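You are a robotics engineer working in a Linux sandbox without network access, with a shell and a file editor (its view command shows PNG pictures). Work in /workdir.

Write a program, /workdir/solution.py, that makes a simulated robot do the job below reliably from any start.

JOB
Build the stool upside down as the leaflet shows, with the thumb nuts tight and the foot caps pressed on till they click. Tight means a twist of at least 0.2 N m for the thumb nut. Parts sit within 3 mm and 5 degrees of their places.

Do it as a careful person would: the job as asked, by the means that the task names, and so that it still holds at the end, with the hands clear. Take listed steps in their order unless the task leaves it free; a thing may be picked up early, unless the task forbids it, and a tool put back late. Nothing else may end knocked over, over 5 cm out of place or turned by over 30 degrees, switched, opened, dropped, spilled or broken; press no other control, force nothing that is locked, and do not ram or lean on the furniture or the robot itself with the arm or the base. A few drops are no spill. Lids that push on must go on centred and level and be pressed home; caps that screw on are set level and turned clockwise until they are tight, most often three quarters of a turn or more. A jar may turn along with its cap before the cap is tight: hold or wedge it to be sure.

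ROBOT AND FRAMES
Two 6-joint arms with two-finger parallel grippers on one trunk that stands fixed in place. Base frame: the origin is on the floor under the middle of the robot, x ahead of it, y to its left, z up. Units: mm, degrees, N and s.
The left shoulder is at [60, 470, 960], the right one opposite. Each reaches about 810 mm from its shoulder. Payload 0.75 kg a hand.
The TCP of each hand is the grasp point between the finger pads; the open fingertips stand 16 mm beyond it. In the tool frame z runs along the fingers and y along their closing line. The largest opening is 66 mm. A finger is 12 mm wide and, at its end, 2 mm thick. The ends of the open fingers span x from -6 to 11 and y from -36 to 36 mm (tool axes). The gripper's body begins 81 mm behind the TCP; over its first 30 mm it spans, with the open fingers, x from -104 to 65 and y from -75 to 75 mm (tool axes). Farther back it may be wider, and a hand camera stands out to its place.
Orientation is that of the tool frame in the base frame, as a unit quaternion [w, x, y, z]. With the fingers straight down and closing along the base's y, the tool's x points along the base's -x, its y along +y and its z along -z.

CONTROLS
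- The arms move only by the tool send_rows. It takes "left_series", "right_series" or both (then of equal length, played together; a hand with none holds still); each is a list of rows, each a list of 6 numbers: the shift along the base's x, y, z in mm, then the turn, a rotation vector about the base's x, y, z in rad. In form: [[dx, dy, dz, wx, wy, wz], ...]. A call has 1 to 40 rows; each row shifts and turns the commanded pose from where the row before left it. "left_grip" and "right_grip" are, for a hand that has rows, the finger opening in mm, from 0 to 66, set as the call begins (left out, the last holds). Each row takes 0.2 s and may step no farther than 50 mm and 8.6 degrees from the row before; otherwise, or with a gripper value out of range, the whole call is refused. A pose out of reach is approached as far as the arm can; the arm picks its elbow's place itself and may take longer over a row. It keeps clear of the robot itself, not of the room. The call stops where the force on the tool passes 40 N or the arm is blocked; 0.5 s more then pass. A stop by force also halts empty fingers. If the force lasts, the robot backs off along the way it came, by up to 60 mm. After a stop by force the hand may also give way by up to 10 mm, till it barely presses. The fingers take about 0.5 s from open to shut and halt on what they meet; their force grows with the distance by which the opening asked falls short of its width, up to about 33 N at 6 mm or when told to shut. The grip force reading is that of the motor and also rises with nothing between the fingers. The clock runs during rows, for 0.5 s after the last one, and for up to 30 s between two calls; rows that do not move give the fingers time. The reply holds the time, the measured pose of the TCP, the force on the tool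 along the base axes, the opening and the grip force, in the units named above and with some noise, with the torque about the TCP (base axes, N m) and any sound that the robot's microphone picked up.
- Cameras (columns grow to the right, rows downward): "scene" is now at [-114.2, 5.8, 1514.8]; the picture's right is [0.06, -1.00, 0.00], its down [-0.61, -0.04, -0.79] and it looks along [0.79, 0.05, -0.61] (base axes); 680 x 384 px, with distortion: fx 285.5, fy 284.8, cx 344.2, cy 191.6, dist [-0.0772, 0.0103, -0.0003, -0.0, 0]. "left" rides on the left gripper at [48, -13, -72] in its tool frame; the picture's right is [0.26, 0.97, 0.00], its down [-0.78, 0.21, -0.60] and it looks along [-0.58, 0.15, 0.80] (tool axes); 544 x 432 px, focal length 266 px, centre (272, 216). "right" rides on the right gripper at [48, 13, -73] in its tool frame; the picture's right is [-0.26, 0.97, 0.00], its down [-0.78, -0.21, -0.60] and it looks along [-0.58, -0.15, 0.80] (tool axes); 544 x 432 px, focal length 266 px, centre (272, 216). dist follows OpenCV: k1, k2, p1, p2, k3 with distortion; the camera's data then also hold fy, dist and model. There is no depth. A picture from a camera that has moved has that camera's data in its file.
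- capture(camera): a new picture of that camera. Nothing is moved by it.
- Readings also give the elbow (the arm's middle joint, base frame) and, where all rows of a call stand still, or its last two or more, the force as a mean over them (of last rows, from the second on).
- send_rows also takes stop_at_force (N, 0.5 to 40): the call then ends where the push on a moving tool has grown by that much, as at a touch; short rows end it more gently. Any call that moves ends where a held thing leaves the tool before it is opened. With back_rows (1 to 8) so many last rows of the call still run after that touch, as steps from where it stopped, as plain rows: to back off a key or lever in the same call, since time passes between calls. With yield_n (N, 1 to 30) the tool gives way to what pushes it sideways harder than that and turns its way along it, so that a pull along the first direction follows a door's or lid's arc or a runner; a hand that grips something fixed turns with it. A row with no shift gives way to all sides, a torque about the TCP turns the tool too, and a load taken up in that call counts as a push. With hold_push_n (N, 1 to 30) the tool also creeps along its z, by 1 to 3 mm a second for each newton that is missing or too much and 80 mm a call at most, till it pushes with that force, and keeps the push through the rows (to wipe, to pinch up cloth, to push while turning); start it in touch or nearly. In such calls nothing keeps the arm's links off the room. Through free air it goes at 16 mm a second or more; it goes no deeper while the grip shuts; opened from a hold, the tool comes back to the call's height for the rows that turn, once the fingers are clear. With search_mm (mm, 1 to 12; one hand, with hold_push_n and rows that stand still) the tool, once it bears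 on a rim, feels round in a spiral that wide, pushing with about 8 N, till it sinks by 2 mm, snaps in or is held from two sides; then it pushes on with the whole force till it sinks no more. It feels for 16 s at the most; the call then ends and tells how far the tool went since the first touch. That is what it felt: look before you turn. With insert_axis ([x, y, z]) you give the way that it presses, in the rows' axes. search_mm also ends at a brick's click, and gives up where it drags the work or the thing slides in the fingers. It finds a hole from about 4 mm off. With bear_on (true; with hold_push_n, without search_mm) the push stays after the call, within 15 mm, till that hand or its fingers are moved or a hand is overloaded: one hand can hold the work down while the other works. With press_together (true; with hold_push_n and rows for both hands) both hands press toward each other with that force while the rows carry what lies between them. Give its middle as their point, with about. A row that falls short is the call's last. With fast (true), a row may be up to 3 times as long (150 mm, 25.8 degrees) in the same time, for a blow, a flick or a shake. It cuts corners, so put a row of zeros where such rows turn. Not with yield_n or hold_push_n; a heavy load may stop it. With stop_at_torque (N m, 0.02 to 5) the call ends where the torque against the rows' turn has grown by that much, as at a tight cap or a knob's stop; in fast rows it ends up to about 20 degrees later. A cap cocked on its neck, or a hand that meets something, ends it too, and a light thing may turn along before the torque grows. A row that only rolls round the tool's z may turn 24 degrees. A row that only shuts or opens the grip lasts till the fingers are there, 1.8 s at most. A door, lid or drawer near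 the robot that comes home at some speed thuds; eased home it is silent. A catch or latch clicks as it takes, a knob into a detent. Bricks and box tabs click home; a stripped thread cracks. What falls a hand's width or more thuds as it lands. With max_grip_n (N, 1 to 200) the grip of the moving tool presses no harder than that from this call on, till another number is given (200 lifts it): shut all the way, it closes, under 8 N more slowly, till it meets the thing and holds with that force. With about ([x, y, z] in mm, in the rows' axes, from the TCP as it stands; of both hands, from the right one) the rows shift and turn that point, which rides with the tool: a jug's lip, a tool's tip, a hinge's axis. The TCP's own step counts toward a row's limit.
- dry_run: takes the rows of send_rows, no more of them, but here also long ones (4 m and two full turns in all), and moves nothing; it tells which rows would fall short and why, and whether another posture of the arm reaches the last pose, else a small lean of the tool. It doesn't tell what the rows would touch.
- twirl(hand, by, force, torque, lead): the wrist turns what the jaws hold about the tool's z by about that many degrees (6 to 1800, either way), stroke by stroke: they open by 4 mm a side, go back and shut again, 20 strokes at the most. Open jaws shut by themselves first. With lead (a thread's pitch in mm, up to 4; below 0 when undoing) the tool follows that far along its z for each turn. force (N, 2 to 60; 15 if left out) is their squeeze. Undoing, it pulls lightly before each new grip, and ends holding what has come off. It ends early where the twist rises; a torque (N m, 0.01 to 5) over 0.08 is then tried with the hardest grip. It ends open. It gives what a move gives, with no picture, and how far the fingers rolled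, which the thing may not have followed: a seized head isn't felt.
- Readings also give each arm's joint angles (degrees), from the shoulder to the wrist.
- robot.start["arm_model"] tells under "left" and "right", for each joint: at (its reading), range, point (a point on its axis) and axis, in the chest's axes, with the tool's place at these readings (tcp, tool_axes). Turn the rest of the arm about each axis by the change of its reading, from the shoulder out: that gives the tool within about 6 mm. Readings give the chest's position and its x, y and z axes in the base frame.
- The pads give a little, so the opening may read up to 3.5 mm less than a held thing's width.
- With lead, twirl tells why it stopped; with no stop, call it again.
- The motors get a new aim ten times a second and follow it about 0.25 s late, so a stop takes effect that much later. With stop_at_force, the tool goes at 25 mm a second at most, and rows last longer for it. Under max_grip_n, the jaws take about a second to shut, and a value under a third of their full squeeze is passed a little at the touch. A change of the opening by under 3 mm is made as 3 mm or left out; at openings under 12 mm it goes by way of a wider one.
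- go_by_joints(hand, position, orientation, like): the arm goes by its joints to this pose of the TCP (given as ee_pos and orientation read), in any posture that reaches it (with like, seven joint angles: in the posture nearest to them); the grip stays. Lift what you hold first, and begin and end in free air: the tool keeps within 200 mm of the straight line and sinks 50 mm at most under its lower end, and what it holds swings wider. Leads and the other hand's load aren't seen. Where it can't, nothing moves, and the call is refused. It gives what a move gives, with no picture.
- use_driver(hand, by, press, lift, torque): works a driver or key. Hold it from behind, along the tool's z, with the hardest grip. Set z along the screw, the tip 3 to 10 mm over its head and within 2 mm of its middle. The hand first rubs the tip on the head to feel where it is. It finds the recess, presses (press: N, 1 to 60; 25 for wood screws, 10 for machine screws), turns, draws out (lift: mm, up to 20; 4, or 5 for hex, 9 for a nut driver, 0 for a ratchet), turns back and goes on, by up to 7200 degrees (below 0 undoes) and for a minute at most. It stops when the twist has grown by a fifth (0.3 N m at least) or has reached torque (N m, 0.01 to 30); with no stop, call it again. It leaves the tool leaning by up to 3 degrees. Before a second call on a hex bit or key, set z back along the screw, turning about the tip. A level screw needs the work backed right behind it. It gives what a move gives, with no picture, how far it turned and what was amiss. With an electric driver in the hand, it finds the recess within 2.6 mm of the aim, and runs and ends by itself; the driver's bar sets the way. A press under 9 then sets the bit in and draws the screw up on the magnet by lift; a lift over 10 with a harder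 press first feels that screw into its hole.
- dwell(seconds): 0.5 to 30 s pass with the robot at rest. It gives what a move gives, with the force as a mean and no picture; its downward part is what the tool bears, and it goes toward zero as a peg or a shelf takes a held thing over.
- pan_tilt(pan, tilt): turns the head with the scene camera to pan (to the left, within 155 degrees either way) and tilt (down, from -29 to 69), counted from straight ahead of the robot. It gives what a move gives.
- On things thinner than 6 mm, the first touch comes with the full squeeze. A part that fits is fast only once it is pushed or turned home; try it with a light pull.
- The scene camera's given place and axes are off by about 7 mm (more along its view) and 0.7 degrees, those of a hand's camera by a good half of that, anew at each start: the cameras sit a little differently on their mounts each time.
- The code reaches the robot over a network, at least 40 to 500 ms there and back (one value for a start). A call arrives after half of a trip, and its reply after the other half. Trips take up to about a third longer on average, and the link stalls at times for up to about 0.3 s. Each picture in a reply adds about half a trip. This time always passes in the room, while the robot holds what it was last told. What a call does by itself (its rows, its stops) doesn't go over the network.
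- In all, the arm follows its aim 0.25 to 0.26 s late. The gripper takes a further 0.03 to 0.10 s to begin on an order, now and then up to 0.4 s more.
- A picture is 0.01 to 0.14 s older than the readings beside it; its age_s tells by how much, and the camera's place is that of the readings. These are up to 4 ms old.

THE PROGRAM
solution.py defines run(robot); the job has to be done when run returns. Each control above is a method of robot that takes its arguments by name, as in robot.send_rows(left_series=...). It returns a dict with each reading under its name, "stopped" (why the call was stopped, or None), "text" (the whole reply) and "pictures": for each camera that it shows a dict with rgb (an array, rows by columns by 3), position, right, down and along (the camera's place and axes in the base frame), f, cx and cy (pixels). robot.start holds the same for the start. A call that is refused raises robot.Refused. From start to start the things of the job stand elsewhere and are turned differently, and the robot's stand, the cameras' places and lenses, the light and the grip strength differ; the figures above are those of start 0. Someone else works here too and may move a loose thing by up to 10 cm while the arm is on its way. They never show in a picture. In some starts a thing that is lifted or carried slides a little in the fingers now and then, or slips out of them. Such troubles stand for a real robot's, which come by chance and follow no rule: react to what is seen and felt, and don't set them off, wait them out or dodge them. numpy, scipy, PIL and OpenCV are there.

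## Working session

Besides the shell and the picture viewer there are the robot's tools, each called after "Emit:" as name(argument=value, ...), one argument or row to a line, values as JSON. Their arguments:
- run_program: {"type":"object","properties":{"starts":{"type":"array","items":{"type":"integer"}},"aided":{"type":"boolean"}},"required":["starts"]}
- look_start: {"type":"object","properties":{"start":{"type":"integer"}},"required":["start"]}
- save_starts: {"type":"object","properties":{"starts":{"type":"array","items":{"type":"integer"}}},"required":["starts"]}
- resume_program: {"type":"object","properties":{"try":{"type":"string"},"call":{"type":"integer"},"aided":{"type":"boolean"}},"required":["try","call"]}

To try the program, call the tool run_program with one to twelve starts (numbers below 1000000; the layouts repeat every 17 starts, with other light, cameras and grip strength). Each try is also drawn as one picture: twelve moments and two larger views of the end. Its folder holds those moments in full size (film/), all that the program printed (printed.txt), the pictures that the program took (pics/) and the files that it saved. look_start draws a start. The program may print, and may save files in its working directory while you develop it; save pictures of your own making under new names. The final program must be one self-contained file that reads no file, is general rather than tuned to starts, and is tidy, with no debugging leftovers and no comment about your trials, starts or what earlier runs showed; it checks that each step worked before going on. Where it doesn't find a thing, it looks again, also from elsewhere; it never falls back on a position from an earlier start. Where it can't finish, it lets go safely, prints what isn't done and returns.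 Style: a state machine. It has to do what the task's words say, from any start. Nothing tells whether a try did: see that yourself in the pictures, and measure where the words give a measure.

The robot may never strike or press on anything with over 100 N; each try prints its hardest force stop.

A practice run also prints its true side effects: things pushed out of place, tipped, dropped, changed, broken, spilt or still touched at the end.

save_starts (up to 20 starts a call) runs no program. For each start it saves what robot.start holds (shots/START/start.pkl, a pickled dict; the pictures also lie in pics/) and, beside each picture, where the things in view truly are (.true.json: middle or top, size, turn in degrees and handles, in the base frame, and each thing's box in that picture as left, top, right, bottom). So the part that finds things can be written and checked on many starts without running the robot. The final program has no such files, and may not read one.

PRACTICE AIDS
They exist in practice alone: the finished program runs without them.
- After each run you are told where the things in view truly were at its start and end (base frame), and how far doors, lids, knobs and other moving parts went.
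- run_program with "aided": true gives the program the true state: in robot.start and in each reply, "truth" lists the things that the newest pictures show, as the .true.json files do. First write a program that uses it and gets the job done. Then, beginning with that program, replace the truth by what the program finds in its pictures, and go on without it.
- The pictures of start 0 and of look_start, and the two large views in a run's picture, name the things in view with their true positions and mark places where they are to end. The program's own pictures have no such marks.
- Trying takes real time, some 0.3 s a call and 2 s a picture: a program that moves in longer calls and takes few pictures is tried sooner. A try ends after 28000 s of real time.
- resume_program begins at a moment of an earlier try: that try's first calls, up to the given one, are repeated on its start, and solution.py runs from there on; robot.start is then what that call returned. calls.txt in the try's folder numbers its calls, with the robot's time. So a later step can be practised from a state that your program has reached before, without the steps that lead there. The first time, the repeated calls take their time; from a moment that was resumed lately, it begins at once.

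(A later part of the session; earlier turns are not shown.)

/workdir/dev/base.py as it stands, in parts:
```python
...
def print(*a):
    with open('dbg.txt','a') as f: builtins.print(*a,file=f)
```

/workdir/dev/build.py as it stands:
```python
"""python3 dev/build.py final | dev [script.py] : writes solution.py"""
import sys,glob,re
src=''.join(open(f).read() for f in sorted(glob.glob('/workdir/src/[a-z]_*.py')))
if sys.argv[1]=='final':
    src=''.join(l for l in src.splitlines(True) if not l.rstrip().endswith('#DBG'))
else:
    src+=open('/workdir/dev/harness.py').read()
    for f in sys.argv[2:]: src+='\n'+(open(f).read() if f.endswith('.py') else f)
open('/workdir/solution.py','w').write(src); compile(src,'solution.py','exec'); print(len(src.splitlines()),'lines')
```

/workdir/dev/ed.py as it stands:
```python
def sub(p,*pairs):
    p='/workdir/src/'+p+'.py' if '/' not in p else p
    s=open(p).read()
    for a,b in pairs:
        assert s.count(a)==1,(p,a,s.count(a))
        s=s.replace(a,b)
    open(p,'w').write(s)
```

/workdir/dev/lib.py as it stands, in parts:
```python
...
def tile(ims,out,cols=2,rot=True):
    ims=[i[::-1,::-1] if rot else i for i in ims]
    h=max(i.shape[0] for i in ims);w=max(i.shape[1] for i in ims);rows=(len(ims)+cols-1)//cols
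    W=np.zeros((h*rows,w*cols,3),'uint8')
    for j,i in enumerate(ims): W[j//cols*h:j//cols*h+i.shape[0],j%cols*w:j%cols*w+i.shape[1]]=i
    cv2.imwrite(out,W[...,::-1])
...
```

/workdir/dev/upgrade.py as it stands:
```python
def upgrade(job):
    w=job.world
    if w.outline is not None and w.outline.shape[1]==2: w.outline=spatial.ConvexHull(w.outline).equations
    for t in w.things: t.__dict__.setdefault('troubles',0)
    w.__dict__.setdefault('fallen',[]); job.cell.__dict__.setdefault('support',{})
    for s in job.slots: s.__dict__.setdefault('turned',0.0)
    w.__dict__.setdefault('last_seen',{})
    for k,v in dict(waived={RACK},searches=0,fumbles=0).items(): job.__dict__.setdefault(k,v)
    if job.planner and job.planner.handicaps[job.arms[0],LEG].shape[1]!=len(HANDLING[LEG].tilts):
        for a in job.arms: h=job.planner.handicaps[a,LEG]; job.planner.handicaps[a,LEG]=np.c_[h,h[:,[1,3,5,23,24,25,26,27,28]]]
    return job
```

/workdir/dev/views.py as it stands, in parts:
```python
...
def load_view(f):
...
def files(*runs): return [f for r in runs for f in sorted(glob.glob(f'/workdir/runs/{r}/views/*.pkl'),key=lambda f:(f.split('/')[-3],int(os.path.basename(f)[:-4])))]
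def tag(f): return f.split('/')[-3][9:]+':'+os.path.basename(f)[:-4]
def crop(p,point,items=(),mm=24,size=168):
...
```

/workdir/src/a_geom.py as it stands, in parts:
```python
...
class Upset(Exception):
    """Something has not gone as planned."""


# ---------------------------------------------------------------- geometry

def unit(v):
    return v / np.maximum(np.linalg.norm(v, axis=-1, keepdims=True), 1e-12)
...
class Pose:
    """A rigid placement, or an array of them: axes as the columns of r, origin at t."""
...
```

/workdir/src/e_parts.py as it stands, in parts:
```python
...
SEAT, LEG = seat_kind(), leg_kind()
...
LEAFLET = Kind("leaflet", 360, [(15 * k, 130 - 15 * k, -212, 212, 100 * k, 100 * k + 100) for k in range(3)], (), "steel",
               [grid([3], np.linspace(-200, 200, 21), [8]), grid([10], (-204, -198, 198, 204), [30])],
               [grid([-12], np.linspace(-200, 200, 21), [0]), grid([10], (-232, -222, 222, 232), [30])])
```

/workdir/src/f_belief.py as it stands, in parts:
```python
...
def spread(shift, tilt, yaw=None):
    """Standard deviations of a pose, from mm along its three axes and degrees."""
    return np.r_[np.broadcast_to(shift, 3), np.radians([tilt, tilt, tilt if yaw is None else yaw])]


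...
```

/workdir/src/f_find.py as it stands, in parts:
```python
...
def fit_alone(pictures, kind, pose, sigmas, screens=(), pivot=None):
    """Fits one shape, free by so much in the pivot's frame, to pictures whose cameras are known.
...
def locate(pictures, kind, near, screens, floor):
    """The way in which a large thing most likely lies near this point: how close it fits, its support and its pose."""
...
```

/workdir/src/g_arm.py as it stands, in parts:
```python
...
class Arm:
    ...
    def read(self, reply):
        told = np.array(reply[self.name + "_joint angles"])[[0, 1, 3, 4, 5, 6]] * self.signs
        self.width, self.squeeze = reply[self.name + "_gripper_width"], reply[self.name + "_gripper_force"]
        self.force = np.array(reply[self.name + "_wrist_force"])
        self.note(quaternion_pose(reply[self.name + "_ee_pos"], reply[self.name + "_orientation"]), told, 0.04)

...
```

```bash
cd /workdir; python3 - <<'E'
exec(open('/workdir/dev/ed.py').read())
sub('a_geom',('''    """Something has not gone as planned."""
''','''    """Something has not gone as planned."""


class NoWay(Upset):
    """A move was not begun, for want of reach or room."""
'''))
E
cat > /tmp/q3.py <<'E'
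exec(open('/workdir/dev/views.py').read())
for f in files('031_start*'):
    t0=time.time()
    job,thing,P,point,truth=load_view(f); w=job.world
    if thing.kind.small or len(P)<2: continue
    t1=time.time()
    screens=[(t.shape,t.place) for t in w.things if np.linalg.norm(t.place.t-point)<200+thing.kind.radius]
    c,s,place=locate(P,thing.kind,point,screens,w.table.place.t[2]); print(tag(f),thing.kind.name,'%.2f %.2f lean %.0f'%(c,s,place.lean),place(thing.kind.middle).round(),'%.1f %.1f'%(t1-t0,time.time()-t1))
E
python3 /tmp/q3.py
```

```text
0:266 leg 0.54 0.73 lean 90 [ 567. -365.  786.] 0.2 1.4
0:294 leg 0.60 0.76 lean 0 [ 621. -301.  827.] 0.2 1.4
0:319 leg 0.55 0.77 lean 19 [ 547. -134.  844.] 0.2 1.5
0:348 strap 0.32 0.58 lean 0 [474. 275. 764.] 0.2 0.8
0:374 leg 0.50 0.72 lean 90 [ 538. -247.  786.] 0.2 1.3
10:121 leg 0.44 0.74 lean 10 [366. 117. 855.] 0.2 1.4
10:148 leg 0.41 0.70 lean 73 [280. 523. 810.] 0.2 1.1
10:176 leg 0.53 0.75 lean 0 [319. 504. 827.] 0.2 1.1
10:219 strap 0.30 0.59 lean 13 [516. 117. 764.] 0.3 0.7
10:241 strap 0.43 0.75 lean 0 [516. 117. 762.] 0.2 0.7
10:267 leg 0.37 0.62 lean 90 [279. 252. 786.] 0.2 1.3
10:278 leg 0.38 0.65 lean 90 [279. 252. 786.] 0.2 1.4
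10:327 leg 0.47 0.75 lean 8 [526. 245. 833.] 0.3 1.3
10:367 leg 0.36 0.62 lean 90 [338. -75. 808.] 0.2 1.5
10:396 leg 0.54 0.69 lean 0 [ 643. -272.  827.] 0.3 1.3
5:170 leg 0.53 0.76 lean 0 [352.  50. 850.] 0.2 1.4
5:198 leg 0.11 0.22 lean 50 [514. 343. 832.] 0.2 1.5
6:50 leg 0.54 0.81 lean 90 [334. 191. 810.] 0.2 1.5
6:79 leg 0.55 0.78 lean 12 [369. 200. 857.] 0.2 1.4
6:104 leg 0.54 0.72 lean 26 [235. 146. 846.] 0.1 1.4
6:130 strap 0.42 0.84 lean 9 [533. 403. 745.] 0.2 0.7
6:154 leg 0.49 0.72 lean 81 [425. 147. 811.] 0.2 1.4
6:193 leg 0.54 0.73 lean 11 [464. 138. 859.] 0.2 1.5
6:240 leg 0.50 0.75 lean 16 [535. 189. 842.] 0.2 1.4
6:264 leg 0.55 0.76 lean 90 [566.  91. 800.] 0.1 1.4
6:270 leg 0.56 0.76 lean 90 [567.  91. 800.] 0.2 1.4
6:276 leg 0.53 0.77 lean 90 [566.  91. 800.] 0.2 1.3
6:289 leg 0.56 0.75 lean 90 [566.  91. 800.] 0.2 1.4
6:299 leg 0.55 0.77 lean 90 [566.  91. 800.] 0.1 1.4
6:354 strap 0.48 0.83 lean 11 [518. 407. 745.] 0.2 0.7
6:379 leg 0.48 0.66 lean 90 [ 418. -349.  789.] 0.2 1.3
6:409 leg 0.55 0.77 lean 90 [567.  91. 800.] 0.2 1.3
6:415 leg 0.56 0.76 lean 90 [567.  91. 800.] 0.1 1.3
6:430 leg 0.54 0.77 lean 90 [566.  91. 800.] 0.2 1.3
7:106 leg 0.44 0.70 lean 90 [ 487. -263.  788.] 0.2 1.6
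7:137 leg 0.56 0.78 lean 0 [ 502. -223.  829.] 0.2 1.4
7:162 leg 0.50 0.72 lean 90 [ 254. -307.  788.] 0.1 1.4
7:192 leg 0.55 0.73 lean 0 [ 336. -421.  829.] 0.2 1.2
```

```bash
cd /workdir
rm -rf /tmp/src_032; cp -r src /tmp/src_032; python3 dev/build.py dev "STOP_AT=lambda job: job.upsets>=14 or _S.now>2900"; python3 -m pyflakes solution.py 2>/dev/null | head
```

```text
2948 lines
```

Emit:
run_program(
  starts=[1,2,3,4,5,8,9,11],
  aided=true,
)

```text
start 1: the program ran to its end; ended at 617 s after 295 calls; force stops 0; side effects: none; picture: runs/032_start1/film.png
truly, at the start (base frame, mm): stool seat middle [430.0, 100.0, 761.0], turned -92.0 degrees; tie strap middle [401.0, 426.0, 756.0], turned -95.0 degrees; tie strap middle [454.0, 421.0, 756.0], turned -95.0 degrees; gold stool leg middle [566.0, 465.0, 829.0], turned 180.0 degrees; washer middle [392.0, -147.0, 759.0], turned -88.0 degrees; gold stool leg middle [553.0, 346.0, 829.0], turned -173.0 degrees; washer middle [393.0, -197.0, 759.0], turned -88.0 degrees; gold stool leg middle [597.0, -149.0, 829.0], turned 164.0 degrees; washer middle [395.0, -247.0, 759.0], turned -88.0 degrees; gold stool leg middle [570.0, -346.0, 829.0], turned -119.0 degrees; washer middle [396.0, -297.0, 759.0], turned -88.0 degrees; thumb nut middle [465.0, -172.0, 748.0], turned 127.0 degrees; foot cap middle [284.0, 501.0, 752.0], turned 104.0 degrees; thumb nut middle [275.0, -314.0, 748.0], turned -163.0 degrees; foot cap middle [513.0, 571.0, 752.0], turned -122.0 degrees; thumb nut middle [273.0, -149.0, 748.0], turned 141.0 degrees
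truly, at the end (base frame, mm): stool seat middle [429.0, 62.0, 761.0], turned -90.0 degrees; tie strap middle [401.0, 426.0, 756.0], turned -95.0 degrees; tie strap middle [454.0, 421.0, 756.0], turned -95.0 degrees; gold stool leg middle [572.0, 471.0, 829.0], turned 179.0 degrees; washer middle [392.0, -147.0, 759.0], turned -88.0 degrees; gold stool leg middle [553.0, 346.0, 829.0], turned -173.0 degrees; gold stool leg middle [607.0, -146.0, 829.0], turned 166.0 degrees; washer middle [395.0, -247.0, 759.0], turned -88.0 degrees; gold stool leg middle [570.0, -346.0, 829.0], turned -119.0 degrees; washer middle [396.0, -297.0, 759.0], turned -88.0 degrees; thumb nut middle [465.0, -172.0, 748.0], turned 127.0 degrees; foot cap middle [284.0, 501.0, 752.0], turned 104.0 degrees; thumb nut middle [275.0, -314.0, 748.0], turned -163.0 degrees; foot cap middle [513.0, 571.0, 752.0], turned -122.0 degrees; thumb nut middle [273.0, -149.0, 748.0], turned 141.0 degrees; foot cap middle [314.0, 564.0, 752.0], turned 40.0 degrees
Not done: leg, leg, leg, leg, strap, strap, washer, washer, washer, washer, nut, nut, nut, nut, cap, cap, cap, cap.

start 2: the program ran to its end; ended at 3002 s after 1533 calls; force stops 0; side effects: none; picture: runs/032_start2/film.png
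truly, at the start (base frame, mm): stool seat middle [550.0, 50.0, 761.0], turned -90.0 degrees; tie strap middle [450.0, 360.0, 756.0], turned -94.0 degrees; tie strap middle [503.0, 357.0, 756.0], turned -94.0 degrees; gold stool leg middle [616.0, 389.0, 829.0], turned -12.0 degrees; washer middle [465.0, -163.0, 759.0], turned -76.0 degrees; gold stool leg middle [858.0, 381.0, 829.0], turned -16.0 degrees; washer middle [477.0, -212.0, 759.0], turned -76.0 degrees; gold stool leg middle [699.0, -192.0, 829.0], turned -38.0 degrees; washer middle [489.0, -260.0, 759.0], turned -76.0 degrees; gold stool leg middle [697.0, -372.0, 829.0], turned -175.0 degrees; washer middle [501.0, -309.0, 759.0], turned -76.0 degrees; thumb nut middle [388.0, -309.0, 748.0], turned 63.0 degrees; foot cap middle [473.0, 543.0, 752.0], turned -18.0 degrees; thumb nut middle [402.0, -408.0, 748.0], turned -42.0 degrees; foot cap middle [390.0, 283.0, 752.0], turned -146.0 degrees; thumb nut middle [511.0, -366.0, 748.0], turned 1.0 degrees
truly, at the end (base frame, mm): stool seat middle [414.0, 18.0, 761.0], turned -88.0 degrees; tie strap middle [344.0, 15.0, 767.0], turned 91.0 degrees; tie strap middle [484.0, 20.0, 767.0], turned 92.0 degrees; gold stool leg middle [326.0, 101.0, 851.0], turned -88.0 degrees; washer middle [483.0, 90.0, 771.0], turned -108.0 degrees; gold stool leg middle [497.0, 105.0, 851.0], turned -178.0 degrees; gold stool leg middle [332.0, -69.0, 851.0], turned 2.0 degrees; gold stool leg middle [501.0, -64.0, 851.0], turned 91.0 degrees; washer middle [346.0, -54.0, 771.0], turned -72.0 degrees; thumb nut middle [346.0, -54.0, 780.0], turned -81.0 degrees; foot cap middle [473.0, 543.0, 752.0], turned -18.0 degrees; thumb nut middle [486.0, -50.0, 780.0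], turned 42.0 degrees; foot cap middle [390.0, 283.0, 752.0], turned -146.0 degrees; thumb nut middle [414.0, 146.0, 773.0], turned -58.0 degrees; foot cap middle [384.0, 232.0, 752.0], turned 47.0 degrees; thumb nut middle [342.0, 86.0, 780.0], turned 45.0 degrees
Not done: nut, cap, cap, cap, cap.

start 3: the program ran to its end; ended at 2197 s after 1219 calls; force stops 0; side effects: none; picture: runs/032_start3/film.png
truly, at the start (base frame, mm): stool seat middle [430.0, 37.0, 761.0], turned -87.0 degrees; tie strap middle [382.0, 334.0, 756.0], turned -89.0 degrees; tie strap middle [436.0, 335.0, 756.0], turned -89.0 degrees; gold stool leg middle [522.0, 309.0, 829.0], turned 175.0 degrees; washer middle [390.0, -175.0, 759.0], turned -90.0 degrees; gold stool leg middle [681.0, 507.0, 829.0], turned -47.0 degrees; washer middle [390.0, -225.0, 759.0], turned -90.0 degrees; gold stool leg middle [641.0, -288.0, 829.0], turned -15.0 degrees; washer middle [390.0, -275.0, 759.0], turned -90.0 degrees; gold stool leg middle [490.0, -311.0, 829.0], turned 36.0 degrees; washer middle [390.0, -325.0, 759.0], turned -90.0 degrees; thumb nut middle [440.0, -426.0, 748.0], turned 72.0 degrees; foot cap middle [349.0, 544.0, 752.0], turned -31.0 degrees; thumb nut middle [451.0, -176.0, 748.0], turned -174.0 degrees; foot cap middle [460.0, 475.0, 752.0], turned 128.0 degrees; thumb nut middle [354.0, -388.0, 748.0], turned 109.0 degrees
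truly, at the end (base frame, mm): stool seat middle [430.0, 37.0, 761.0], turned -87.0 degrees; tie strap middle [360.0, 32.0, 767.0], turned -87.0 degrees; tie strap middle [500.0, 41.0, 767.0], turned -87.0 degrees; gold stool leg middle [341.0, 117.0, 851.0], turned -87.0 degrees; washer middle [497.0, 110.0, 771.0], turned 78.0 degrees; gold stool leg middle [511.0, 126.0, 851.0], turned -177.0 degrees; washer middle [356.0, 103.0, 771.0], turned -145.0 degrees; gold stool leg middle [519.0, -44.0, 851.0], turned 92.0 degrees; gold stool leg middle [351.0, -52.0, 851.0], turned 3.0 degrees; washer middle [504.0, -29.0, 771.0], turned 16.0 degrees; thumb nut middle [364.0, -37.0, 780.0], turned 50.0 degrees; foot cap middle [313.0, -95.0, 934.0], turned -87.0 degrees; thumb nut middle [496.0, 110.0, 780.0], turned -18.0 degrees; foot cap middle [299.0, 154.0, 934.0], turned 93.0 degrees; thumb nut middle [504.0, -30.0, 780.0], turned 57.0 degrees; foot cap middle [549.0, 168.0, 934.0], turned 3.0 degrees
The stool is built.

start 4: the program ran to its end; ended at 2939 s after 1285 calls; force stops 0; side effects: none; picture: runs/032_start4/film.png
truly, at the start (base frame, mm): stool seat middle [499.0, -70.0, 761.0], turned -86.0 degrees; tie strap middle [344.0, 206.0, 756.0], turned -88.0 degrees; tie strap middle [398.0, 208.0, 756.0], turned -88.0 degrees; gold stool leg middle [592.0, 317.0, 829.0], turned -176.0 degrees; washer middle [460.0, -279.0, 759.0], turned -101.0 degrees; gold stool leg middle [577.0, 174.0, 829.0], turned 36.0 degrees; washer middle [450.0, -328.0, 759.0], turned -101.0 degrees; gold stool leg middle [734.0, -553.0, 829.0], turned 158.0 degrees; washer middle [440.0, -377.0, 759.0], turned -101.0 degrees; gold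 stool leg middle [708.0, -386.0, 829.0], turned -113.0 degrees; washer middle [430.0, -426.0, 759.0], turned -101.0 degrees; thumb nut middle [334.0, -571.0, 748.0], turned -130.0 degrees; foot cap middle [645.0, 420.0, 752.0], turned -130.0 degrees; thumb nut middle [331.0, -286.0, 748.0], turned -111.0 degrees; foot cap middle [728.0, 298.0, 752.0], turned 155.0 degrees; thumb nut middle [611.0, -471.0, 748.0], turned -152.0 degrees
truly, at the end (base frame, mm): stool seat middle [407.0, -48.0, 761.0], turned -93.0 degrees; tie strap middle [336.0, -44.0, 767.0], turned 86.0 degrees; tie strap middle [477.0, -53.0, 767.0], turned 87.0 degrees; gold stool leg middle [497.0, 31.0, 851.0], turned 176.0 degrees; gold stool leg middle [327.0, 42.0, 851.0], turned -94.0 degrees; gold stool leg middle [486.0, -139.0, 851.0], turned 86.0 degrees; washer middle [332.0, -114.0, 771.0], turned -139.0 degrees; gold stool leg middle [316.0, -128.0, 851.0], turned -4.0 degrees; washer middle [481.0, 17.0, 771.0], turned 23.0 degrees; thumb nut middle [334.0, -571.0, 748.0], turned -130.0 degrees; foot cap middle [645.0, 420.0, 752.0], turned -130.0 degrees; thumb nut middle [331.0, -286.0, 748.0], turned -111.0 degrees; foot cap middle [728.0, 298.0, 752.0], turned 155.0 degrees; thumb nut middle [508.0, -95.0, 773.0], turned -93.0 degrees; foot cap middle [481.0, 335.0, 752.0], turned -58.0 degrees; thumb nut middle [578.0, -302.0, 748.0], turned 139.0 degrees
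Not done: nut, nut, nut, nut, cap, cap, cap, cap.

start 5: the program ran to its end; ended at 2989 s after 1583 calls; force stops 0; side effects: none; picture: runs/032_start5/film.png
truly, at the start (base frame, mm): stool seat middle [450.0, 100.0, 761.0], turned -90.0 degrees; tie strap middle [401.0, 431.0, 756.0], turned -79.0 degrees; tie strap middle [453.0, 442.0, 756.0], turned -79.0 degrees; gold stool leg middle [574.0, 531.0, 829.0], turned -111.0 degrees; washer middle [323.0, -159.0, 759.0], turned -84.0 degrees; gold stool leg middle [564.0, 378.0, 829.0], turned -163.0 degrees; washer middle [329.0, -209.0, 759.0], turned -84.0 degrees; gold stool leg middle [528.0, -135.0, 829.0], turned -93.0 degrees; washer middle [335.0, -259.0, 759.0], turned -84.0 degrees; gold stool leg middle [749.0, -244.0, 829.0], turned -86.0 degrees; washer middle [340.0, -308.0, 759.0], turned -84.0 degrees; thumb nut middle [265.0, 37.0, 748.0], turned -70.0 degrees; foot cap middle [336.0, 305.0, 752.0], turned -85.0 degrees; thumb nut middle [269.0, -225.0, 748.0], turned 72.0 degrees; foot cap middle [424.0, 281.0, 752.0], turned 54.0 degrees; thumb nut middle [484.0, -297.0, 748.0], turned 64.0 degrees
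truly, at the end (base frame, mm): stool seat middle [426.0, 49.0, 761.0], turned -90.0 degrees; tie strap middle [357.0, 47.0, 767.0], turned -90.0 degrees; tie strap middle [496.0, 49.0, 767.0], turned 90.0 degrees; gold stool leg middle [341.0, 132.0, 851.0], turned -90.0 degrees; washer middle [495.0, 119.0, 771.0], turned -130.0 degrees; gold stool leg middle [512.0, 133.0, 851.0], turned -180.0 degrees; gold stool leg middle [341.0, -37.0, 851.0], turned 0.0 degrees; gold stool leg middle [512.0, -36.0, 851.0], turned 90.0 degrees; thumb nut middle [356.0, 118.0, 780.0], turned -86.0 degrees; foot cap middle [336.0, 305.0, 752.0], turned -85.0 degrees; thumb nut middle [497.0, -21.0, 780.0], turned -3.0 degrees; foot cap middle [424.0, 281.0, 752.0], turned 54.0 degrees; thumb nut middle [496.0, 119.0, 780.0], turned 139.0 degrees; foot cap middle [316.0, 454.0, 752.0], turned 21.0 degrees; thumb nut middle [357.0, -22.0, 780.0], turned 137.0 degrees; foot cap middle [378.0, 560.0, 752.0], turned 109.0 degrees
Not done: cap, cap, cap, cap.

start 8: the program ran to its end; ended at 1661 s after 789 calls; force stops 0; side effects: none; picture: runs/032_start8/film.png
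truly, at the start (base frame, mm): stool seat middle [485.0, -12.0, 761.0], turned -86.0 degrees; tie strap middle [367.0, 276.0, 756.0], turned -87.0 degrees; tie strap middle [420.0, 278.0, 756.0], turned -87.0 degrees; gold stool leg middle [530.0, 357.0, 829.0], turned -35.0 degrees; washer middle [387.0, -234.0, 759.0], turned -112.0 degrees; gold stool leg middle [755.0, 331.0, 829.0], turned 42.0 degrees; washer middle [368.0, -281.0, 759.0], turned -112.0 degrees; gold stool leg middle [645.0, -370.0, 829.0], turned -91.0 degrees; washer middle [349.0, -327.0, 759.0], turned -112.0 degrees; gold stool leg middle [482.0, -434.0, 829.0], turned -85.0 degrees; washer middle [331.0, -373.0, 759.0], turned -112.0 degrees; thumb nut middle [272.0, -464.0, 748.0], turned -68.0 degrees; foot cap middle [402.0, 427.0, 752.0], turned 74.0 degrees; thumb nut middle [500.0, -285.0, 748.0], turned 10.0 degrees; foot cap middle [293.0, 192.0, 752.0], turned 124.0 degrees; thumb nut middle [268.0, -164.0, 748.0], turned -78.0 degrees
truly, at the end (base frame, mm): stool seat middle [457.0, -21.0, 761.0], turned -90.0 degrees; tie strap middle [386.0, -21.0, 767.0], turned 90.0 degrees; tie strap middle [528.0, -20.0, 767.0], turned 90.0 degrees; gold stool leg middle [372.0, 63.0, 851.0], turned -90.0 degrees; washer middle [390.0, 4.0, 771.0], turned -27.0 degrees; gold stool leg middle [542.0, 65.0, 851.0], turned -180.0 degrees; washer middle [386.0, -92.0, 771.0], turned -115.0 degrees; gold stool leg middle [541.0, -106.0, 851.0], turned 90.0 degrees; gold stool leg middle [372.0, -106.0, 851.0], turned 0.0 degrees; washer middle [386.0, 49.0, 771.0], turned 53.0 degrees; thumb nut middle [272.0, -464.0, 748.0], turned -68.0 degrees; foot cap middle [402.0, 427.0,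 752.0], turned 74.0 degrees; thumb nut middle [500.0, -285.0, 748.0], turned 10.0 degrees; foot cap middle [293.0, 192.0, 752.0], turned 124.0 degrees; thumb nut middle [268.0, -164.0, 748.0], turned -78.0 degrees; foot cap middle [564.0, 180.0, 752.0], turned 122.0 degrees
Not done: washer, nut, nut, nut, nut, cap, cap, cap, cap.

start 9: the program ran to its end; ended at 2143 s after 1230 calls; force stops 0; side effects: none; picture: runs/032_start9/film.png
truly, at the start (base frame, mm): stool seat middle [508.0, -26.0, 761.0], turned -177.0 degrees; tie strap middle [387.0, 236.0, 756.0], turned -82.0 degrees; tie strap middle [441.0, 244.0, 756.0], turned -82.0 degrees; gold stool leg middle [591.0, 240.0, 829.0], turned 75.0 degrees; washer middle [418.0, -281.0, 759.0], turned -97.0 degrees; gold stool leg middle [845.0, 271.0, 829.0], turned -58.0 degrees; washer middle [412.0, -331.0, 759.0], turned -97.0 degrees; gold stool leg middle [695.0, -370.0, 829.0], turned -128.0 degrees; washer middle [406.0, -381.0, 759.0], turned -97.0 degrees; gold stool leg middle [468.0, -556.0, 829.0], turned -28.0 degrees; washer middle [400.0, -430.0, 759.0], turned -97.0 degrees; thumb nut middle [309.0, -180.0, 748.0], turned -104.0 degrees; foot cap middle [307.0, 367.0, 752.0], turned 144.0 degrees; thumb nut middle [320.0, -305.0, 748.0], turned 87.0 degrees; foot cap middle [490.0, 364.0, 752.0], turned 177.0 degrees; thumb nut middle [563.0, -255.0, 748.0], turned -70.0 degrees
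truly, at the end (base frame, mm): stool seat middle [438.0, -10.0, 761.0], turned -179.0 degrees; tie strap middle [441.0, -79.0, 767.0], turned 1.0 degrees; tie strap middle [436.0, 61.0, 767.0], turned -179.0 degrees; gold stool leg middle [352.0, 73.0, 851.0], turned -89.0 degrees; washer middle [507.0, 62.0, 771.0], turned -114.0 degrees; gold stool leg middle [521.0, 77.0, 851.0], turned -178.0 degrees; gold stool leg middle [525.0, -93.0, 851.0], turned 91.0 degrees; gold stool leg middle [356.0, -97.0, 851.0], turned 1.0 degrees; washer middle [370.0, -82.0, 771.0], turned -100.0 degrees; thumb nut middle [507.0, 62.0, 780.0], turned 178.0 degrees; foot cap middle [566.0, -133.0, 934.0], turned 1.0 degrees; thumb nut middle [367.0, 58.0, 780.0], turned -25.0 degrees; foot cap middle [560.0, 119.0, 934.0], turned 2.0 degrees; thumb nut middle [510.0, -78.0, 780.0], turned -1.0 degrees; foot cap middle [311.0, 113.0, 934.0], turned -89.0 degrees; thumb nut middle [370.0, -81.0, 780.0], turned 17.0 degrees
The stool is built.

start 11: the program ran to its end; ended at 2429 s after 1041 calls; force stops 0; side effects: none; picture: runs/032_start11/film.png
truly, at the start (base frame, mm): stool seat middle [504.0, -69.0, 761.0], turned 177.0 degrees; tie strap middle [489.0, 239.0, 756.0], turned -90.0 degrees; tie strap middle [543.0, 240.0, 756.0], turned -90.0 degrees; gold stool leg middle [717.0, 350.0, 829.0], turned 70.0 degrees; washer middle [474.0, -276.0, 759.0], turned -83.0 degrees; gold stool leg middle [647.0, 196.0, 829.0], turned 8.0 degrees; washer middle [480.0, -325.0, 759.0], turned -83.0 degrees; gold stool leg middle [689.0, -558.0, 829.0], turned -131.0 degrees; gold stool leg middle [684.0, -422.0, 829.0], turned -94.0 degrees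; thumb nut middle [404.0, -469.0, 748.0], turned -85.0 degrees; foot cap middle [520.0, 394.0, 752.0], turned -64.0 degrees; thumb nut middle [421.0, -348.0, 748.0], turned -165.0 degrees; foot cap middle [463.0, 124.0, 752.0], turned -142.0 degrees; thumb nut middle [506.0, -506.0, 748.0], turned 73.0 degrees; foot cap middle [422.0, 282.0, 752.0], turned -153.0 degrees; thumb nut middle [580.0, -270.0, 748.0], turned -126.0 degrees
truly, at the end (base frame, mm): stool seat middle [438.0, -13.0, 761.0], turned -180.0 degrees; tie strap middle [439.0, -83.0, 767.0], turned -180.0 degrees; tie strap middle [438.0, 58.0, 767.0], turned 180.0 degrees; gold stool leg middle [523.0, 72.0, 851.0], turned -180.0 degrees; washer middle [474.0, -277.0, 759.0], turned -83.0 degrees; gold stool leg middle [353.0, 72.0, 851.0], turned -90.0 degrees; washer middle [368.0, -82.0, 773.0], turned 84.0 degrees; gold stool leg middle [524.0, -98.0, 851.0], turned 90.0 degrees; gold stool leg middle [354.0, -97.0, 851.0], turned 0.0 degrees; thumb nut middle [404.0, -469.0, 748.0], turned -85.0 degrees; foot cap middle [520.0, 394.0, 752.0], turned -64.0 degrees; thumb nut middle [421.0, -348.0, 748.0], turned -165.0 degrees; foot cap middle [452.0, 237.0, 752.0], turned -3.0 degrees; thumb nut middle [506.0, -506.0, 748.0], turned 73.0 degrees; foot cap middle [422.0, 282.0, 752.0], turned -153.0 degrees; thumb nut middle [580.0, -270.0, 748.0], turned -126.0 degrees
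Not done: washer, washer, washer, nut, nut, nut, nut, cap, cap, cap, cap.
```

```bash
cd /workdir; cat dev/ev.sh; for s in 1 2 3 4 5 8 9 11; do echo "## $s"; grep -E "UPSET|Traceback|Error" runs/032_start$s/dbg.txt | cut -c1-120; done
```

```text
#!/bin/bash
# ev.sh RUN_startS [from] [pattern]: main events
awk -v a=${2:-0} '$1>=a' /workdir/runs/$1/dbg.txt | grep -E "${3:-UPSET|DROPPED|sized up|[0-9] PICK [a-z]|gone|=== (SEARCH|RECOVER|GIVE)|thud}" | sed -E 's/ +/ /g; s/([0-9]\.[0-9]{2})[0-9]+/\1/g; s/([0-9]{2})\.[0-9]*/\1/g; s/\[ /[/g; s/ \]/]/g; s/cpu.*//; s/Upset//' | cut -c1-120
## 1
  87  120.7 UPSET SET_DOWN NoWay('no free way')
 109  155.0 UPSET SET_DOWN NoWay('no free way')
 111  159.7 UPSET SET_DOWN NoWay('out of reach')
 112  159.7 UPSET SET_DOWN NoWay('out of reach')
 207  392.6 UPSET FIT NoWay('no free way')
 223  418.4 UPSET FIT NoWay('no free way')
## 2
  32   52.2 UPSET PICK Upset('the nut has slipped in the fingers')
 496  972.8 UPSET PICK NoWay('out of reach')
 523 1009.4 UPSET SET_DOWN Upset('stopped in row 13 (left hand): the held thing left the tool; the commanded pose is now
 793 1430.3 UPSET CHECK Upset('the nut does not sit right')
1177 2141.3 UPSET FIT Upset('the nut has slipped in the fingers')
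1251 2221.1 UPSET FIT Upset('the nut does not go on')
## 3
 454  701.2 UPSET FIT Upset('stopped in row 33 (right hand): the held thing left the tool; the commanded pose is now the
## 4
 576 1011.4 UPSET FIT Upset('dropped the washer')
 591 1063.8 UPSET PICK Upset('the washer is not seen clearly')
 599 1082.2 UPSET PICK Upset('the washer is not seen clearly')
 643 1181.5 UPSET CHECK Upset('the washer does not sit right')
1073 2509.9 UPSET PICK Upset('the washer is not seen clearly')
1089 2546.7 UPSET PICK Upset('the washer has slipped in the fingers')
1111 2610.3 UPSET PICK Upset('the washer is not seen clearly')
1117 2625.8 UPSET PICK Upset('the washer is not seen clearly')
1133 2680.6 UPSET PICK Upset('the washer is not seen clearly')
1139 2696.8 UPSET PICK Upset('the washer is not seen clearly')
1276 2921.5 UPSET FIT Upset('the nut does not go on')
## 5
  45   83.6 UPSET PICK Upset('the nut is not where it was')
 715 1040.8 UPSET TIGHTEN Upset('lost hold of the nut')
1053 1972.9 UPSET CHECK Upset('the nut does not sit right')
## 8
 228  390.5 UPSET PICK Upset('the leg is not where it was')
 508  806.5 UPSET FIT Upset('stopped in row 17 (left hand): the held thing left the tool; the commanded pose is now the 
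## 9
 257  426.6 UPSET PICK Upset('the leg is not seen clearly')
 275  454.8 UPSET FIT Upset('the stool is not where it was')
 382  620.1 UPSET PICK Upset('stopped in row 5 (left hand): the held thing left the tool; the commanded pose is now the 
 596  961.2 UPSET FIT Upset('the nut has slipped in the fingers')
## 11
 533  877.9 UPSET CHECK Upset('the washer does not sit right')
 811 1707.0 UPSET CHECK Upset('the washer does not sit right')
```

```bash
cd /workdir; dev/ev.sh 032_start1 0 "UPSET|[0-9] PICK [a-z]|direct|seat at|=== (GIVE|DRAW|SET)|route .*gap -" | tail -50; tail -5 runs/032_start1/dbg.txt | cut -c1-200
```

```text
 23 40 === DRAW_SEAT 
 23 40 seat at [419 90 737] -1.7 reach 656 shift [-10 -20 0.] []
 36 58 === DRAW_SEAT 
 36 58 seat at [415 77 738] 0.3 reach 651 shift [-10 -10 0.] []
 49 71 === DRAW_SEAT 
 49 71 seat at [414 75 738] 0.9 reach 650 shift [-10 -10 0.] []
 61 83 === DRAW_SEAT 
 61 83 seat at [413 72 738] 1.2 reach 648 shift [-10 -10 0.] []
 75 97 === DRAW_SEAT 
 75 97 seat at [411 70 738] 1.6 reach 647 shift [0. -20 0.] ['leg']
 75 97 PICK leg [637 -131 738] right cost 23 tilt 45 to [754 -373 738] spot
 87 120 === SET_DOWN 
 87 120 route r to [742 -367 904] q [17 63 26 -35 62 -126] length 648 least gap -21
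 87 120 UPSET SET_DOWN NoWay('no free way')
 88 120 === SET_DOWN 
 94 129 === DRAW_SEAT 
 94 129 seat at [412 69 739] 1.8 reach 648 shift [0. -30 0.] ['leg']
 94 129 PICK leg [636 -125 739] right cost 25 tilt 50 to [785 -372 739] spot
 109 155 === SET_DOWN 
 109 155 route r to [773 -380 904] q [1. 63 27 31 49 137] length 527 least gap -14
 109 155 UPSET SET_DOWN NoWay('no free way')
 111 159 === SET_DOWN 
 111 159 route r to [559 -193 904] q [44 61 31 -48 97 -80] length 746 least gap -0.2
 111 159 UPSET SET_DOWN NoWay('out of reach')
 112 159 === SET_DOWN 
 112 159 UPSET SET_DOWN NoWay('out of reach')
 126 178 route r to [300 -600 1060] q [-27 -15 106 0. 89 -7.] length 635 least gap -22
 183 351 === DRAW_SEAT 
 183 351 seat at [412 69 739] 1.8 reach 648 shift [0. -30 0.] []
 197 375 direct leg [596 496 739] -> [554 173 761] left 5.9 apart 5.4
 197 375 PICK leg [596 496 739] left cost 5.9 tilt 10 to [554 173 761] slot
 207 392 route l to [547 177 950] q [-27 44 44 -10 87 63] length 605 least gap -14
 207 392 UPSET FIT NoWay('no free way')
 208 392 === SET_DOWN 
 214 403 direct leg [599 500 739] -> [554 173 761] left 6.3 apart 5.4
 214 403 PICK leg [599 500 739] left cost 6.3 tilt 10 to [554 173 761] slot
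 223 418 route l to [547 182 950] q [-27 44 44 -9. 87 -117] length 504 least gap -12
 223 418 UPSET FIT NoWay('no free way')
 224 418 === SET_DOWN 
 294  613.8   sighting cap [ 263.54 -153.38  739.61] sup 0.30 like 0.79 shine -0.71
 294  613.8   look r [ 0.16  0.43 -0.04  0.   -0.02  0.05] seat 0.79 wash 0.83 nut 0.42 wash 0.81 nut 0.67
 294  613.8   traces
 294  613.8   route r to [ 300. -600. 1060.] q [-27. -15. 106.   0.  89.  -7.] length 250 least gap 62.0
 295  616.5   follow r 8 miss [-0.04  0.13 -0.43 -0.07  0.21  0.05] F [-1.5  1.3 -1.2]
```

View /workdir/runs/032_start1/film.png

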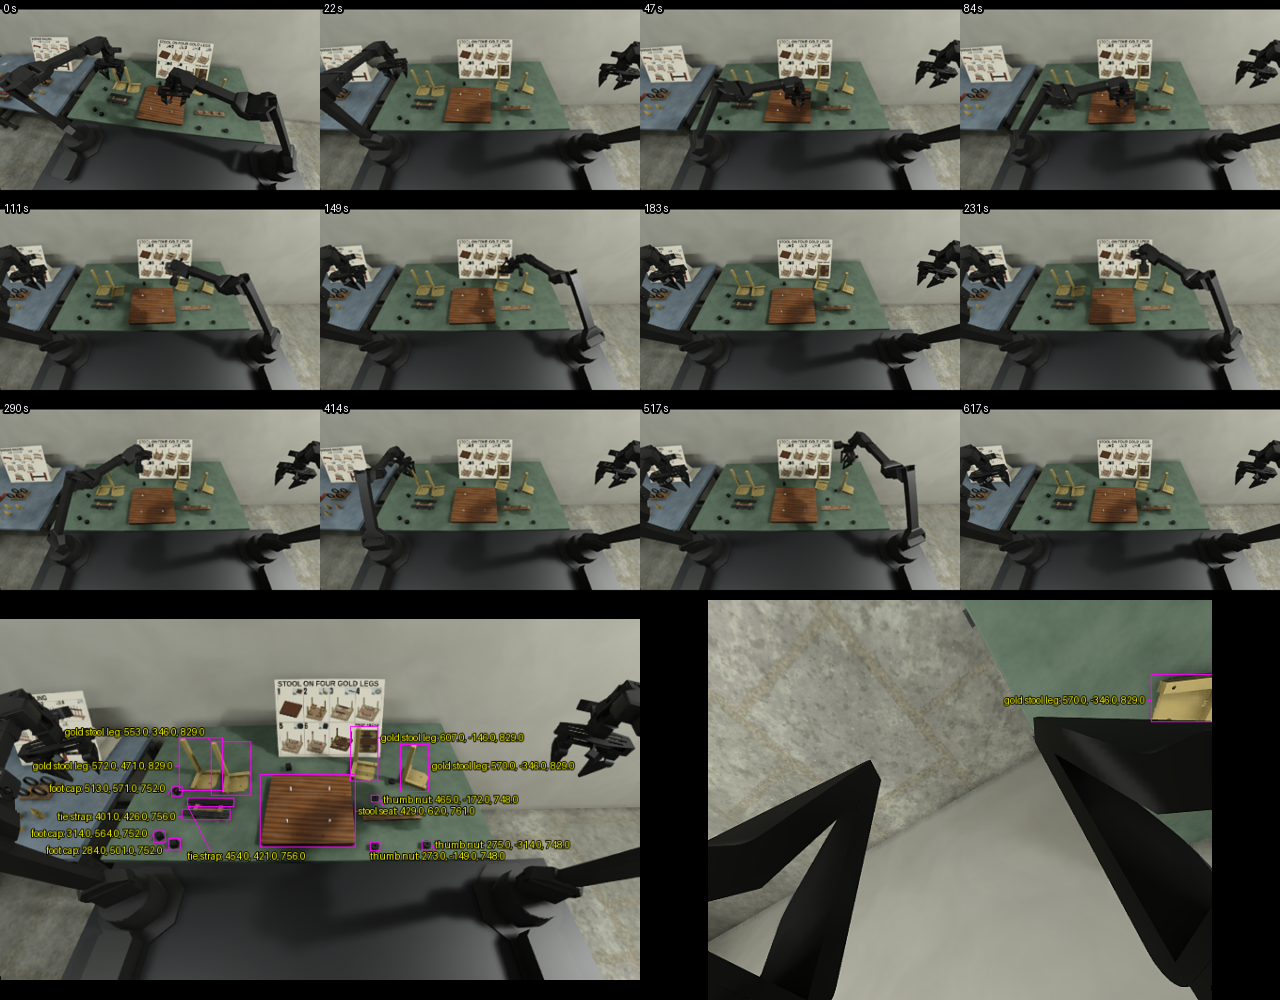

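```bash
cd /workdir; awk '$1>=124 && $1<=300' runs/032_start1/dbg.txt | grep -E "===|traces|sized|new |overlook|gone|found again" | sed -E 's/ +/ /g; s/([0-9]{2})\.[0-9]*/\1/g' | cut -c1-150 | uniq -f2 | head -60
```

```text
 126 178 === CHOOSE cpu 21 03:31:06
 126 178 === RECOVER cpu 21 03:31:06
 128 183 found again nut [ 266 -325 739] -> cap [ 262 -320 739] 9 0.36 0.65 0.53
 128 183 overlook seat 0.58 wash 0.66 leg 0.67 leg 0.75 leg 0.76 stra 0.62 stra 0.45 cap 0.50 cap 0.25 cap 0.30 cap 0.40 nut 0.48 nut 0.36 nut 0.56 wa
 128 183 traces [ 562 -145 777]
 134 197 sized up leg 0.12 0.16 lean 0 [ 607 -145 826]
 136 204 traces [ 594 -150 777]
 142 220 sized up leg 0.11 0.16 lean 0 [ 604 -144 833]
 144 224 traces [ 578 -142 777]
 146 230 traces [ 603 -147 777]
 148 237 traces [ 586 -160 777]
 150 246 traces [ 601 -121 777 ]
 156 263 sized up leg 0.11 0.14 lean 0 [ 608 -140 827]
 158 267 found again cap [ 261 -321 739] -> nut [ 266 -324 739] 0 0.225 0.71 0.60
 158 267 traces [ 568 -143 777]
 160 274 traces [ 607 -153 777]
 164 290 traces
 168 302 found again nut [ 263 -159 739] -> nut [ 262 -158 739] 0 0.25806451612903225 0.84 0.48
 168 302 traces
 183 351 === CHOOSE cpu 37 03:32:50
 183 351 === DRAW_SEAT cpu 37 03:32:50
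 197 375 === CHOOSE cpu 39 03:33:07
 197 375 === PICK cpu 39 03:33:07
 207 392 === FIT cpu 41 03:33:20
 207 392 === REGROUP cpu 42 03:33:21
 208 392 === SET_DOWN cpu 43 03:33:24
 214 403 === CHOOSE cpu 44 03:33:30
 214 403 === PICK cpu 44 03:33:31
 223 418 === FIT cpu 46 03:33:42
 223 418 === REGROUP cpu 47 03:33:43
 224 418 === SET_DOWN cpu 49 03:33:47
 230 429 === CHOOSE cpu 50 03:33:53
 230 429 === RECOVER cpu 50 03:33:53
 232 434 new leg [603 501 739] 179 0.76
 232 434 overlook seat 0.59 wash 0.48 leg 0.62 leg 0.78 stra 0.55 stra 0.52 cap 0.45 cap 0.15 cap 0.35 cap 0.35 nut 0.68 nut 0.28 nut 0.28 wash 0.75 w
 232 434 traces [ 563 -149 777]
 238 449 sized up leg 0.12 0.17 lean 0 [ 609 -149 827]
 241 456 found again cap [503 562 739] -> cap [502 561 739] 3 0.375 0.99 0.57
 241 456 traces
 255 497 traces [ 594 -129 777]
 257 502 found again washer board [ 386 -230 740] -> washer board [ 384 -222 739] 0 0.41818181818181815 0.59 0.71
 262 517 found again nut [ 456 -181 739] -> nut [ 456 -181 739] 0 0.4722222222222222 0.99 0.59
 262 517 sized up leg 0.18 0.24 lean 0 [ 606 -156 828]
 266 534 traces
 270 548 traces [ 582 -139 777]
 274 566 traces [ 604 -150 777]
 280 582 sized up leg 0.12 0.16 lean 0 [ 609 -148 825]
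 282 586 found again washer board [ 384 -230 739] -> washer board [ 387 -230 739] -0 0.39473684210526316 0.69 0.81
 282 586 traces [ 569 -147 777]
 284 590 traces [ 586 -163 777]
 290 601 sized up leg 0.12 0.17 lean 0 [ 607 -150 829]
 292 608 traces [ 608 -156 777]
 294 613 traces
```

```bash
cd /workdir; cat > /tmp/q2.py <<'E'
exec(open('/workdir/dev/views.py').read())
rows=[]
for f in ['runs/032_start1/views/134.pkl','runs/032_start1/views/238.pkl']:
    job,thing,P,point,truth=load_view(f); w=job.world
    print([(t.kind.name,t.place.t.round()) for t in w.things if t.kind in (LEG,LEAFLET)])
    screens=[(t.shape,t.place) for t in w.things if np.linalg.norm(t.place.t-point)<200+thing.kind.radius]
    c,s,place=locate(P,thing.kind,point,screens,w.table.place.t[2]); print(f,round(c,2),round(s,2),place.t,place.yaw)
    print('  each',[np.round(fit_alone([p],LEG,place,spread(6,3),screens,Pose(None,place(LEG.middle)))[1:],2) for p in P])
    print('  noscreen',[np.round(fit_alone([p],LEG,place,spread(6,3),(),Pose(None,place(LEG.middle)))[1:],2) for p in P])
    rows.append(np.hstack([crop(p,place(LEG.middle),[(LEG,place)],mm=150,size=400) for p in P]+[np.zeros((400,400,3),'uint8')]*(3-len(P))))
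tile(rows,'/tmp/m.png',1,False)
E
python3 /tmp/q2.py; grep -n "LEAFLET" src/e_parts.py
```

```text
[('leaflet', array([675., -25., 739.])), ('leg', array([ 546., -301.,  739.])), ('leg', array([578., 382., 739.])), ('leg', array([596., 496., 739.]))]
runs/032_start1/views/134.pkl 0.12 0.16 [ 559.71 -176.04  737.35] -11.826528015027764
  each [array([0.16, 0.1 ]), array([0.18, 0.09]), array([0.23, 0.11])]
  noscreen [array([0.16, 0.1 ]), array([0.18, 0.09]), array([0.23, 0.11])]
[('leaflet', array([675., -25., 740.])), ('leg', array([ 547., -301.,  739.])), ('leg', array([579., 382., 740.])), ('leg', array([603., 502., 740.]))]
runs/032_start1/views/238.pkl 0.13 0.18 [ 560.27 -179.5   739.05] -13.539371204955243
  each [array([0.23, 0.13]), array([0.2, 0.1]), array([0.21, 0.13])]
  noscreen [array([0.23, 0.13]), array([0.2, 0.1]), array([0.21, 0.13])]
76:LEAFLET = Kind("leaflet", 360, [(15 * k, 130 - 15 * k, -212, 212, 100 * k, 100 * k + 100) for k in range(3)], (), "steel",
```

View /tmp/m.png

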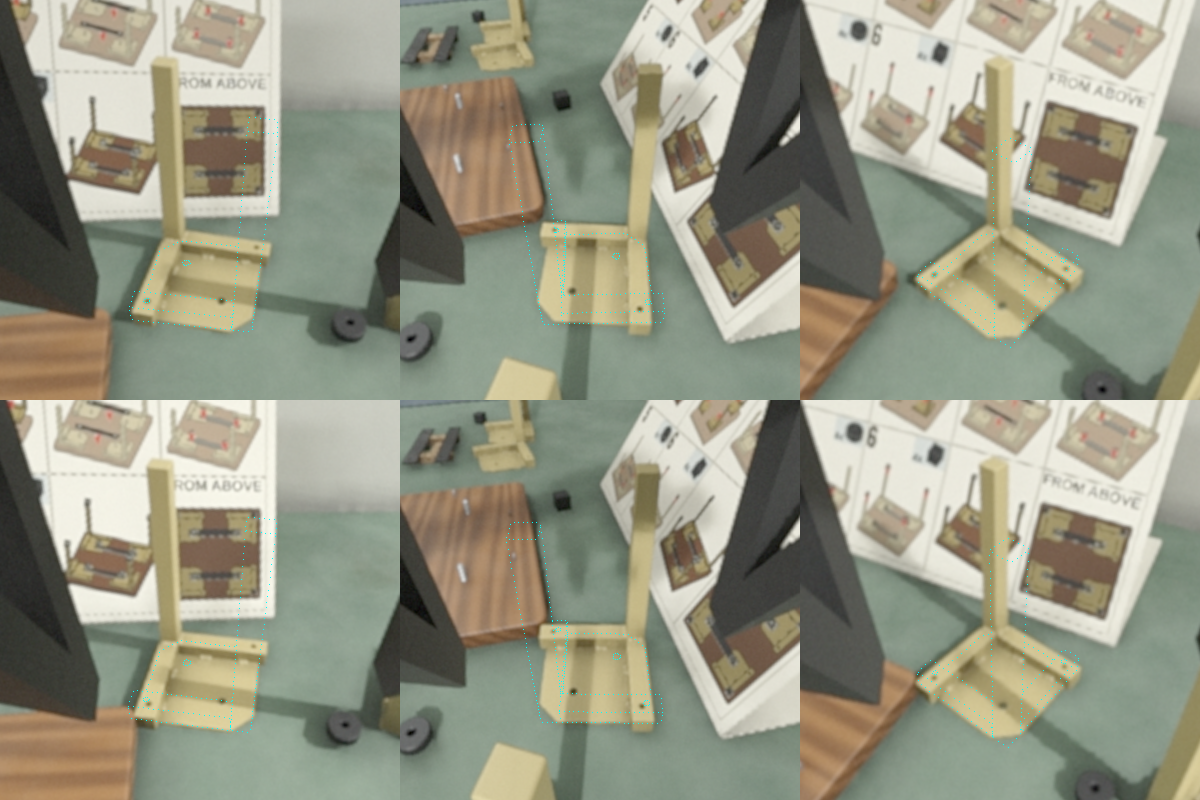

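```bash
cd /workdir; dev/ev.sh 032_start8 480 "UPSET|[0-9] PICK [a-z]|sized up|=== (GIVE|SEARCH|RECOVER)|traces \[|thud" | cut -c1-130 | head -50
```

```text
 490 770 PICK washer [252 -83 740] left cost 2.2 tilt 15 to [516 51 770] slot
 508 806 UPSET FIT ('stopped in row 17 (left hand): the held thing left the tool; the commanded pose is now the measured
 512 811 === RECOVER 
 516 821 traces [338 -381 744] [323 -405 744]
 526 854 traces [303 -138 768] [348 -163 768] [354 -184 744] [399 -231 744] [392 -247 744]
 549 919 traces [214 -126 744] [379 -294 744]
 565 968 traces [393 -245 744] [303 -397 744]
 572 994 traces [220 -44 744] [219 -2.15 744] [217 135 744]
 594 1061 sized up washer 0.32 0.57 lean 55 [215 133 738]
 596 1070 traces [462 -91 768] [455 -156 768] [487 -150 768] [506 -149 768] [445 -184 744] [480 -178 744] [501 -177 744]
 624 1169 traces [492 -73 768] [560 183 744]
 636 1199 sized up washer 0.16 0.31 lean 55 [549 177 758]
 639 1209 traces [858 -203 744]
 645 1216 sized up washer 0.32 0.53 lean 55 [824 -203 740]
 647 1224 traces [215 -221 744] [216 -272 744] [335 -383 744] [216 -415 744]
 661 1281 traces [855 -202 744]
 664 1288 traces [560 170 744]
 668 1306 traces [576 175 744]
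 671 1315 traces [836 -202 744]
 677 1326 sized up washer 0.25 0.51 lean 55 [822 -201 738]
 680 1338 traces [475 36 768] [271 -100 744] [495 88 768] [302 -230 744] [548 170 744]
 700 1396 traces [554 182 744]
 707 1420 traces [856 -196 744]
 712 1432 traces [546 172 744]
 726 1477 traces [305 -23 768] [342 -100 768] [424 111 768] [269 -89 744] [304 -148 768] [310 -175 744] [580 -38 768] [5
 744 1535 traces [552 -103 768] [528 -157 768] [519 -188 744] [584 -132 768] [545 178 744]
 770 1607 traces [539 162 744]
 778 1626 sized up washer 0.17 0.38 lean 55 [552 172 751]
 780 1636 traces [838 201 744]
 788 1651 sized up washer 0.37 0.67 lean 55 [835 221 755]
```

```bash
cd /workdir; dev/ev.sh 032_start11 480 "UPSET|[0-9] PICK [a-z]|sized up|=== (GIVE|SEARCH|RECOVER)|CHECK|thud| down |entered" | cut -c1-130 | head -70
```

```text
 491 799 entered [-0.3 -1.24 7.52] 1.1
 493 802 down [-0.77 -0.64 2.62] 1.4
 496 807 === CHECK 
 497 807 CHECK washer 0.46 [1.06 -0.11 -0.11 -0.07 0.19 0.07]
 497 807 PICK washer [501 -419 756] right cost 0.9 tilt 0 to [375 -77 768] slot
 523 851 entered [-0.1 -0.3 7.07] 1.4
 525 854 down [-0.35 0.58 3.12] 1.5
 528 859 === CHECK 
 529 859 CHECK washer 0.32 [0.09 0.27 1.25 0.5 0.13 -0.03]
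 531 867 CHECK again washer 0.30 [-0.14 0.19 1.3 0.5 0.13 -0.08]
 533 877 CHECK again washer 0.30 [-0.05 0.15 4.46 1.06 2.35 -0.]
 533 877 UPSET CHECK ('the washer does not sit right')
 537 883 === RECOVER 
 781 1645 PICK washer [488 -319 757] right cost 0.7 tilt 0 to [374 -77 769] slot
 800 1682 entered [0.77 0.38 8.15] 1.7
 802 1685 down [-0.45 0.99 4.7] 1.9
 805 1690 === CHECK 
 806 1690 CHECK washer 0.30 [0.13 0.7 1.13 0.08 0.03 -0.04]
 809 1701 CHECK again washer 0.51 [-0.01 0.8 3.22 -1.13 -0.4 -0.35]
 811 1707 CHECK again washer 0.56 [0.59 0.42 2.74 -1.84 0.31 -0.17]
 811 1707 UPSET CHECK ('the washer does not sit right')
 815 1713 === RECOVER 
```

```bash
cd /workdir; cat dev/ov.py | head -30; python3 dev/ov.py 3 032_start11:529 032_start11:531 032_start11:533 032_start11:497 032_start11:809 032_start11:811
```

```text
# ov.py cols RUN:CALL ... : montage of overlays -> /tmp/m.png
import sys
from PIL import Image
cols=int(sys.argv[1]); ims=[]
for a in sys.argv[2:]:
    r,k=a.split(':')[:2]; im=Image.open(f'/workdir/runs/{r}/looks/{int(k):04d}.jpg')
    if len(a.split(':'))>2:
        x,y,h=map(int,a.split(':')[2].split(',')); im=im.crop((2*x-2*h,2*y-2*h,2*x+2*h,2*y+2*h))
    ims.append(im.rotate(180))
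w,h=ims[0].size; m=Image.new('RGB',(cols*w,-(-len(ims)//cols)*h))
for i,im in enumerate(ims): m.paste(im,((i%cols)*w,(i//cols)*h))
m.thumbnail((1400,1400)); m.save('/tmp/m.png')
```

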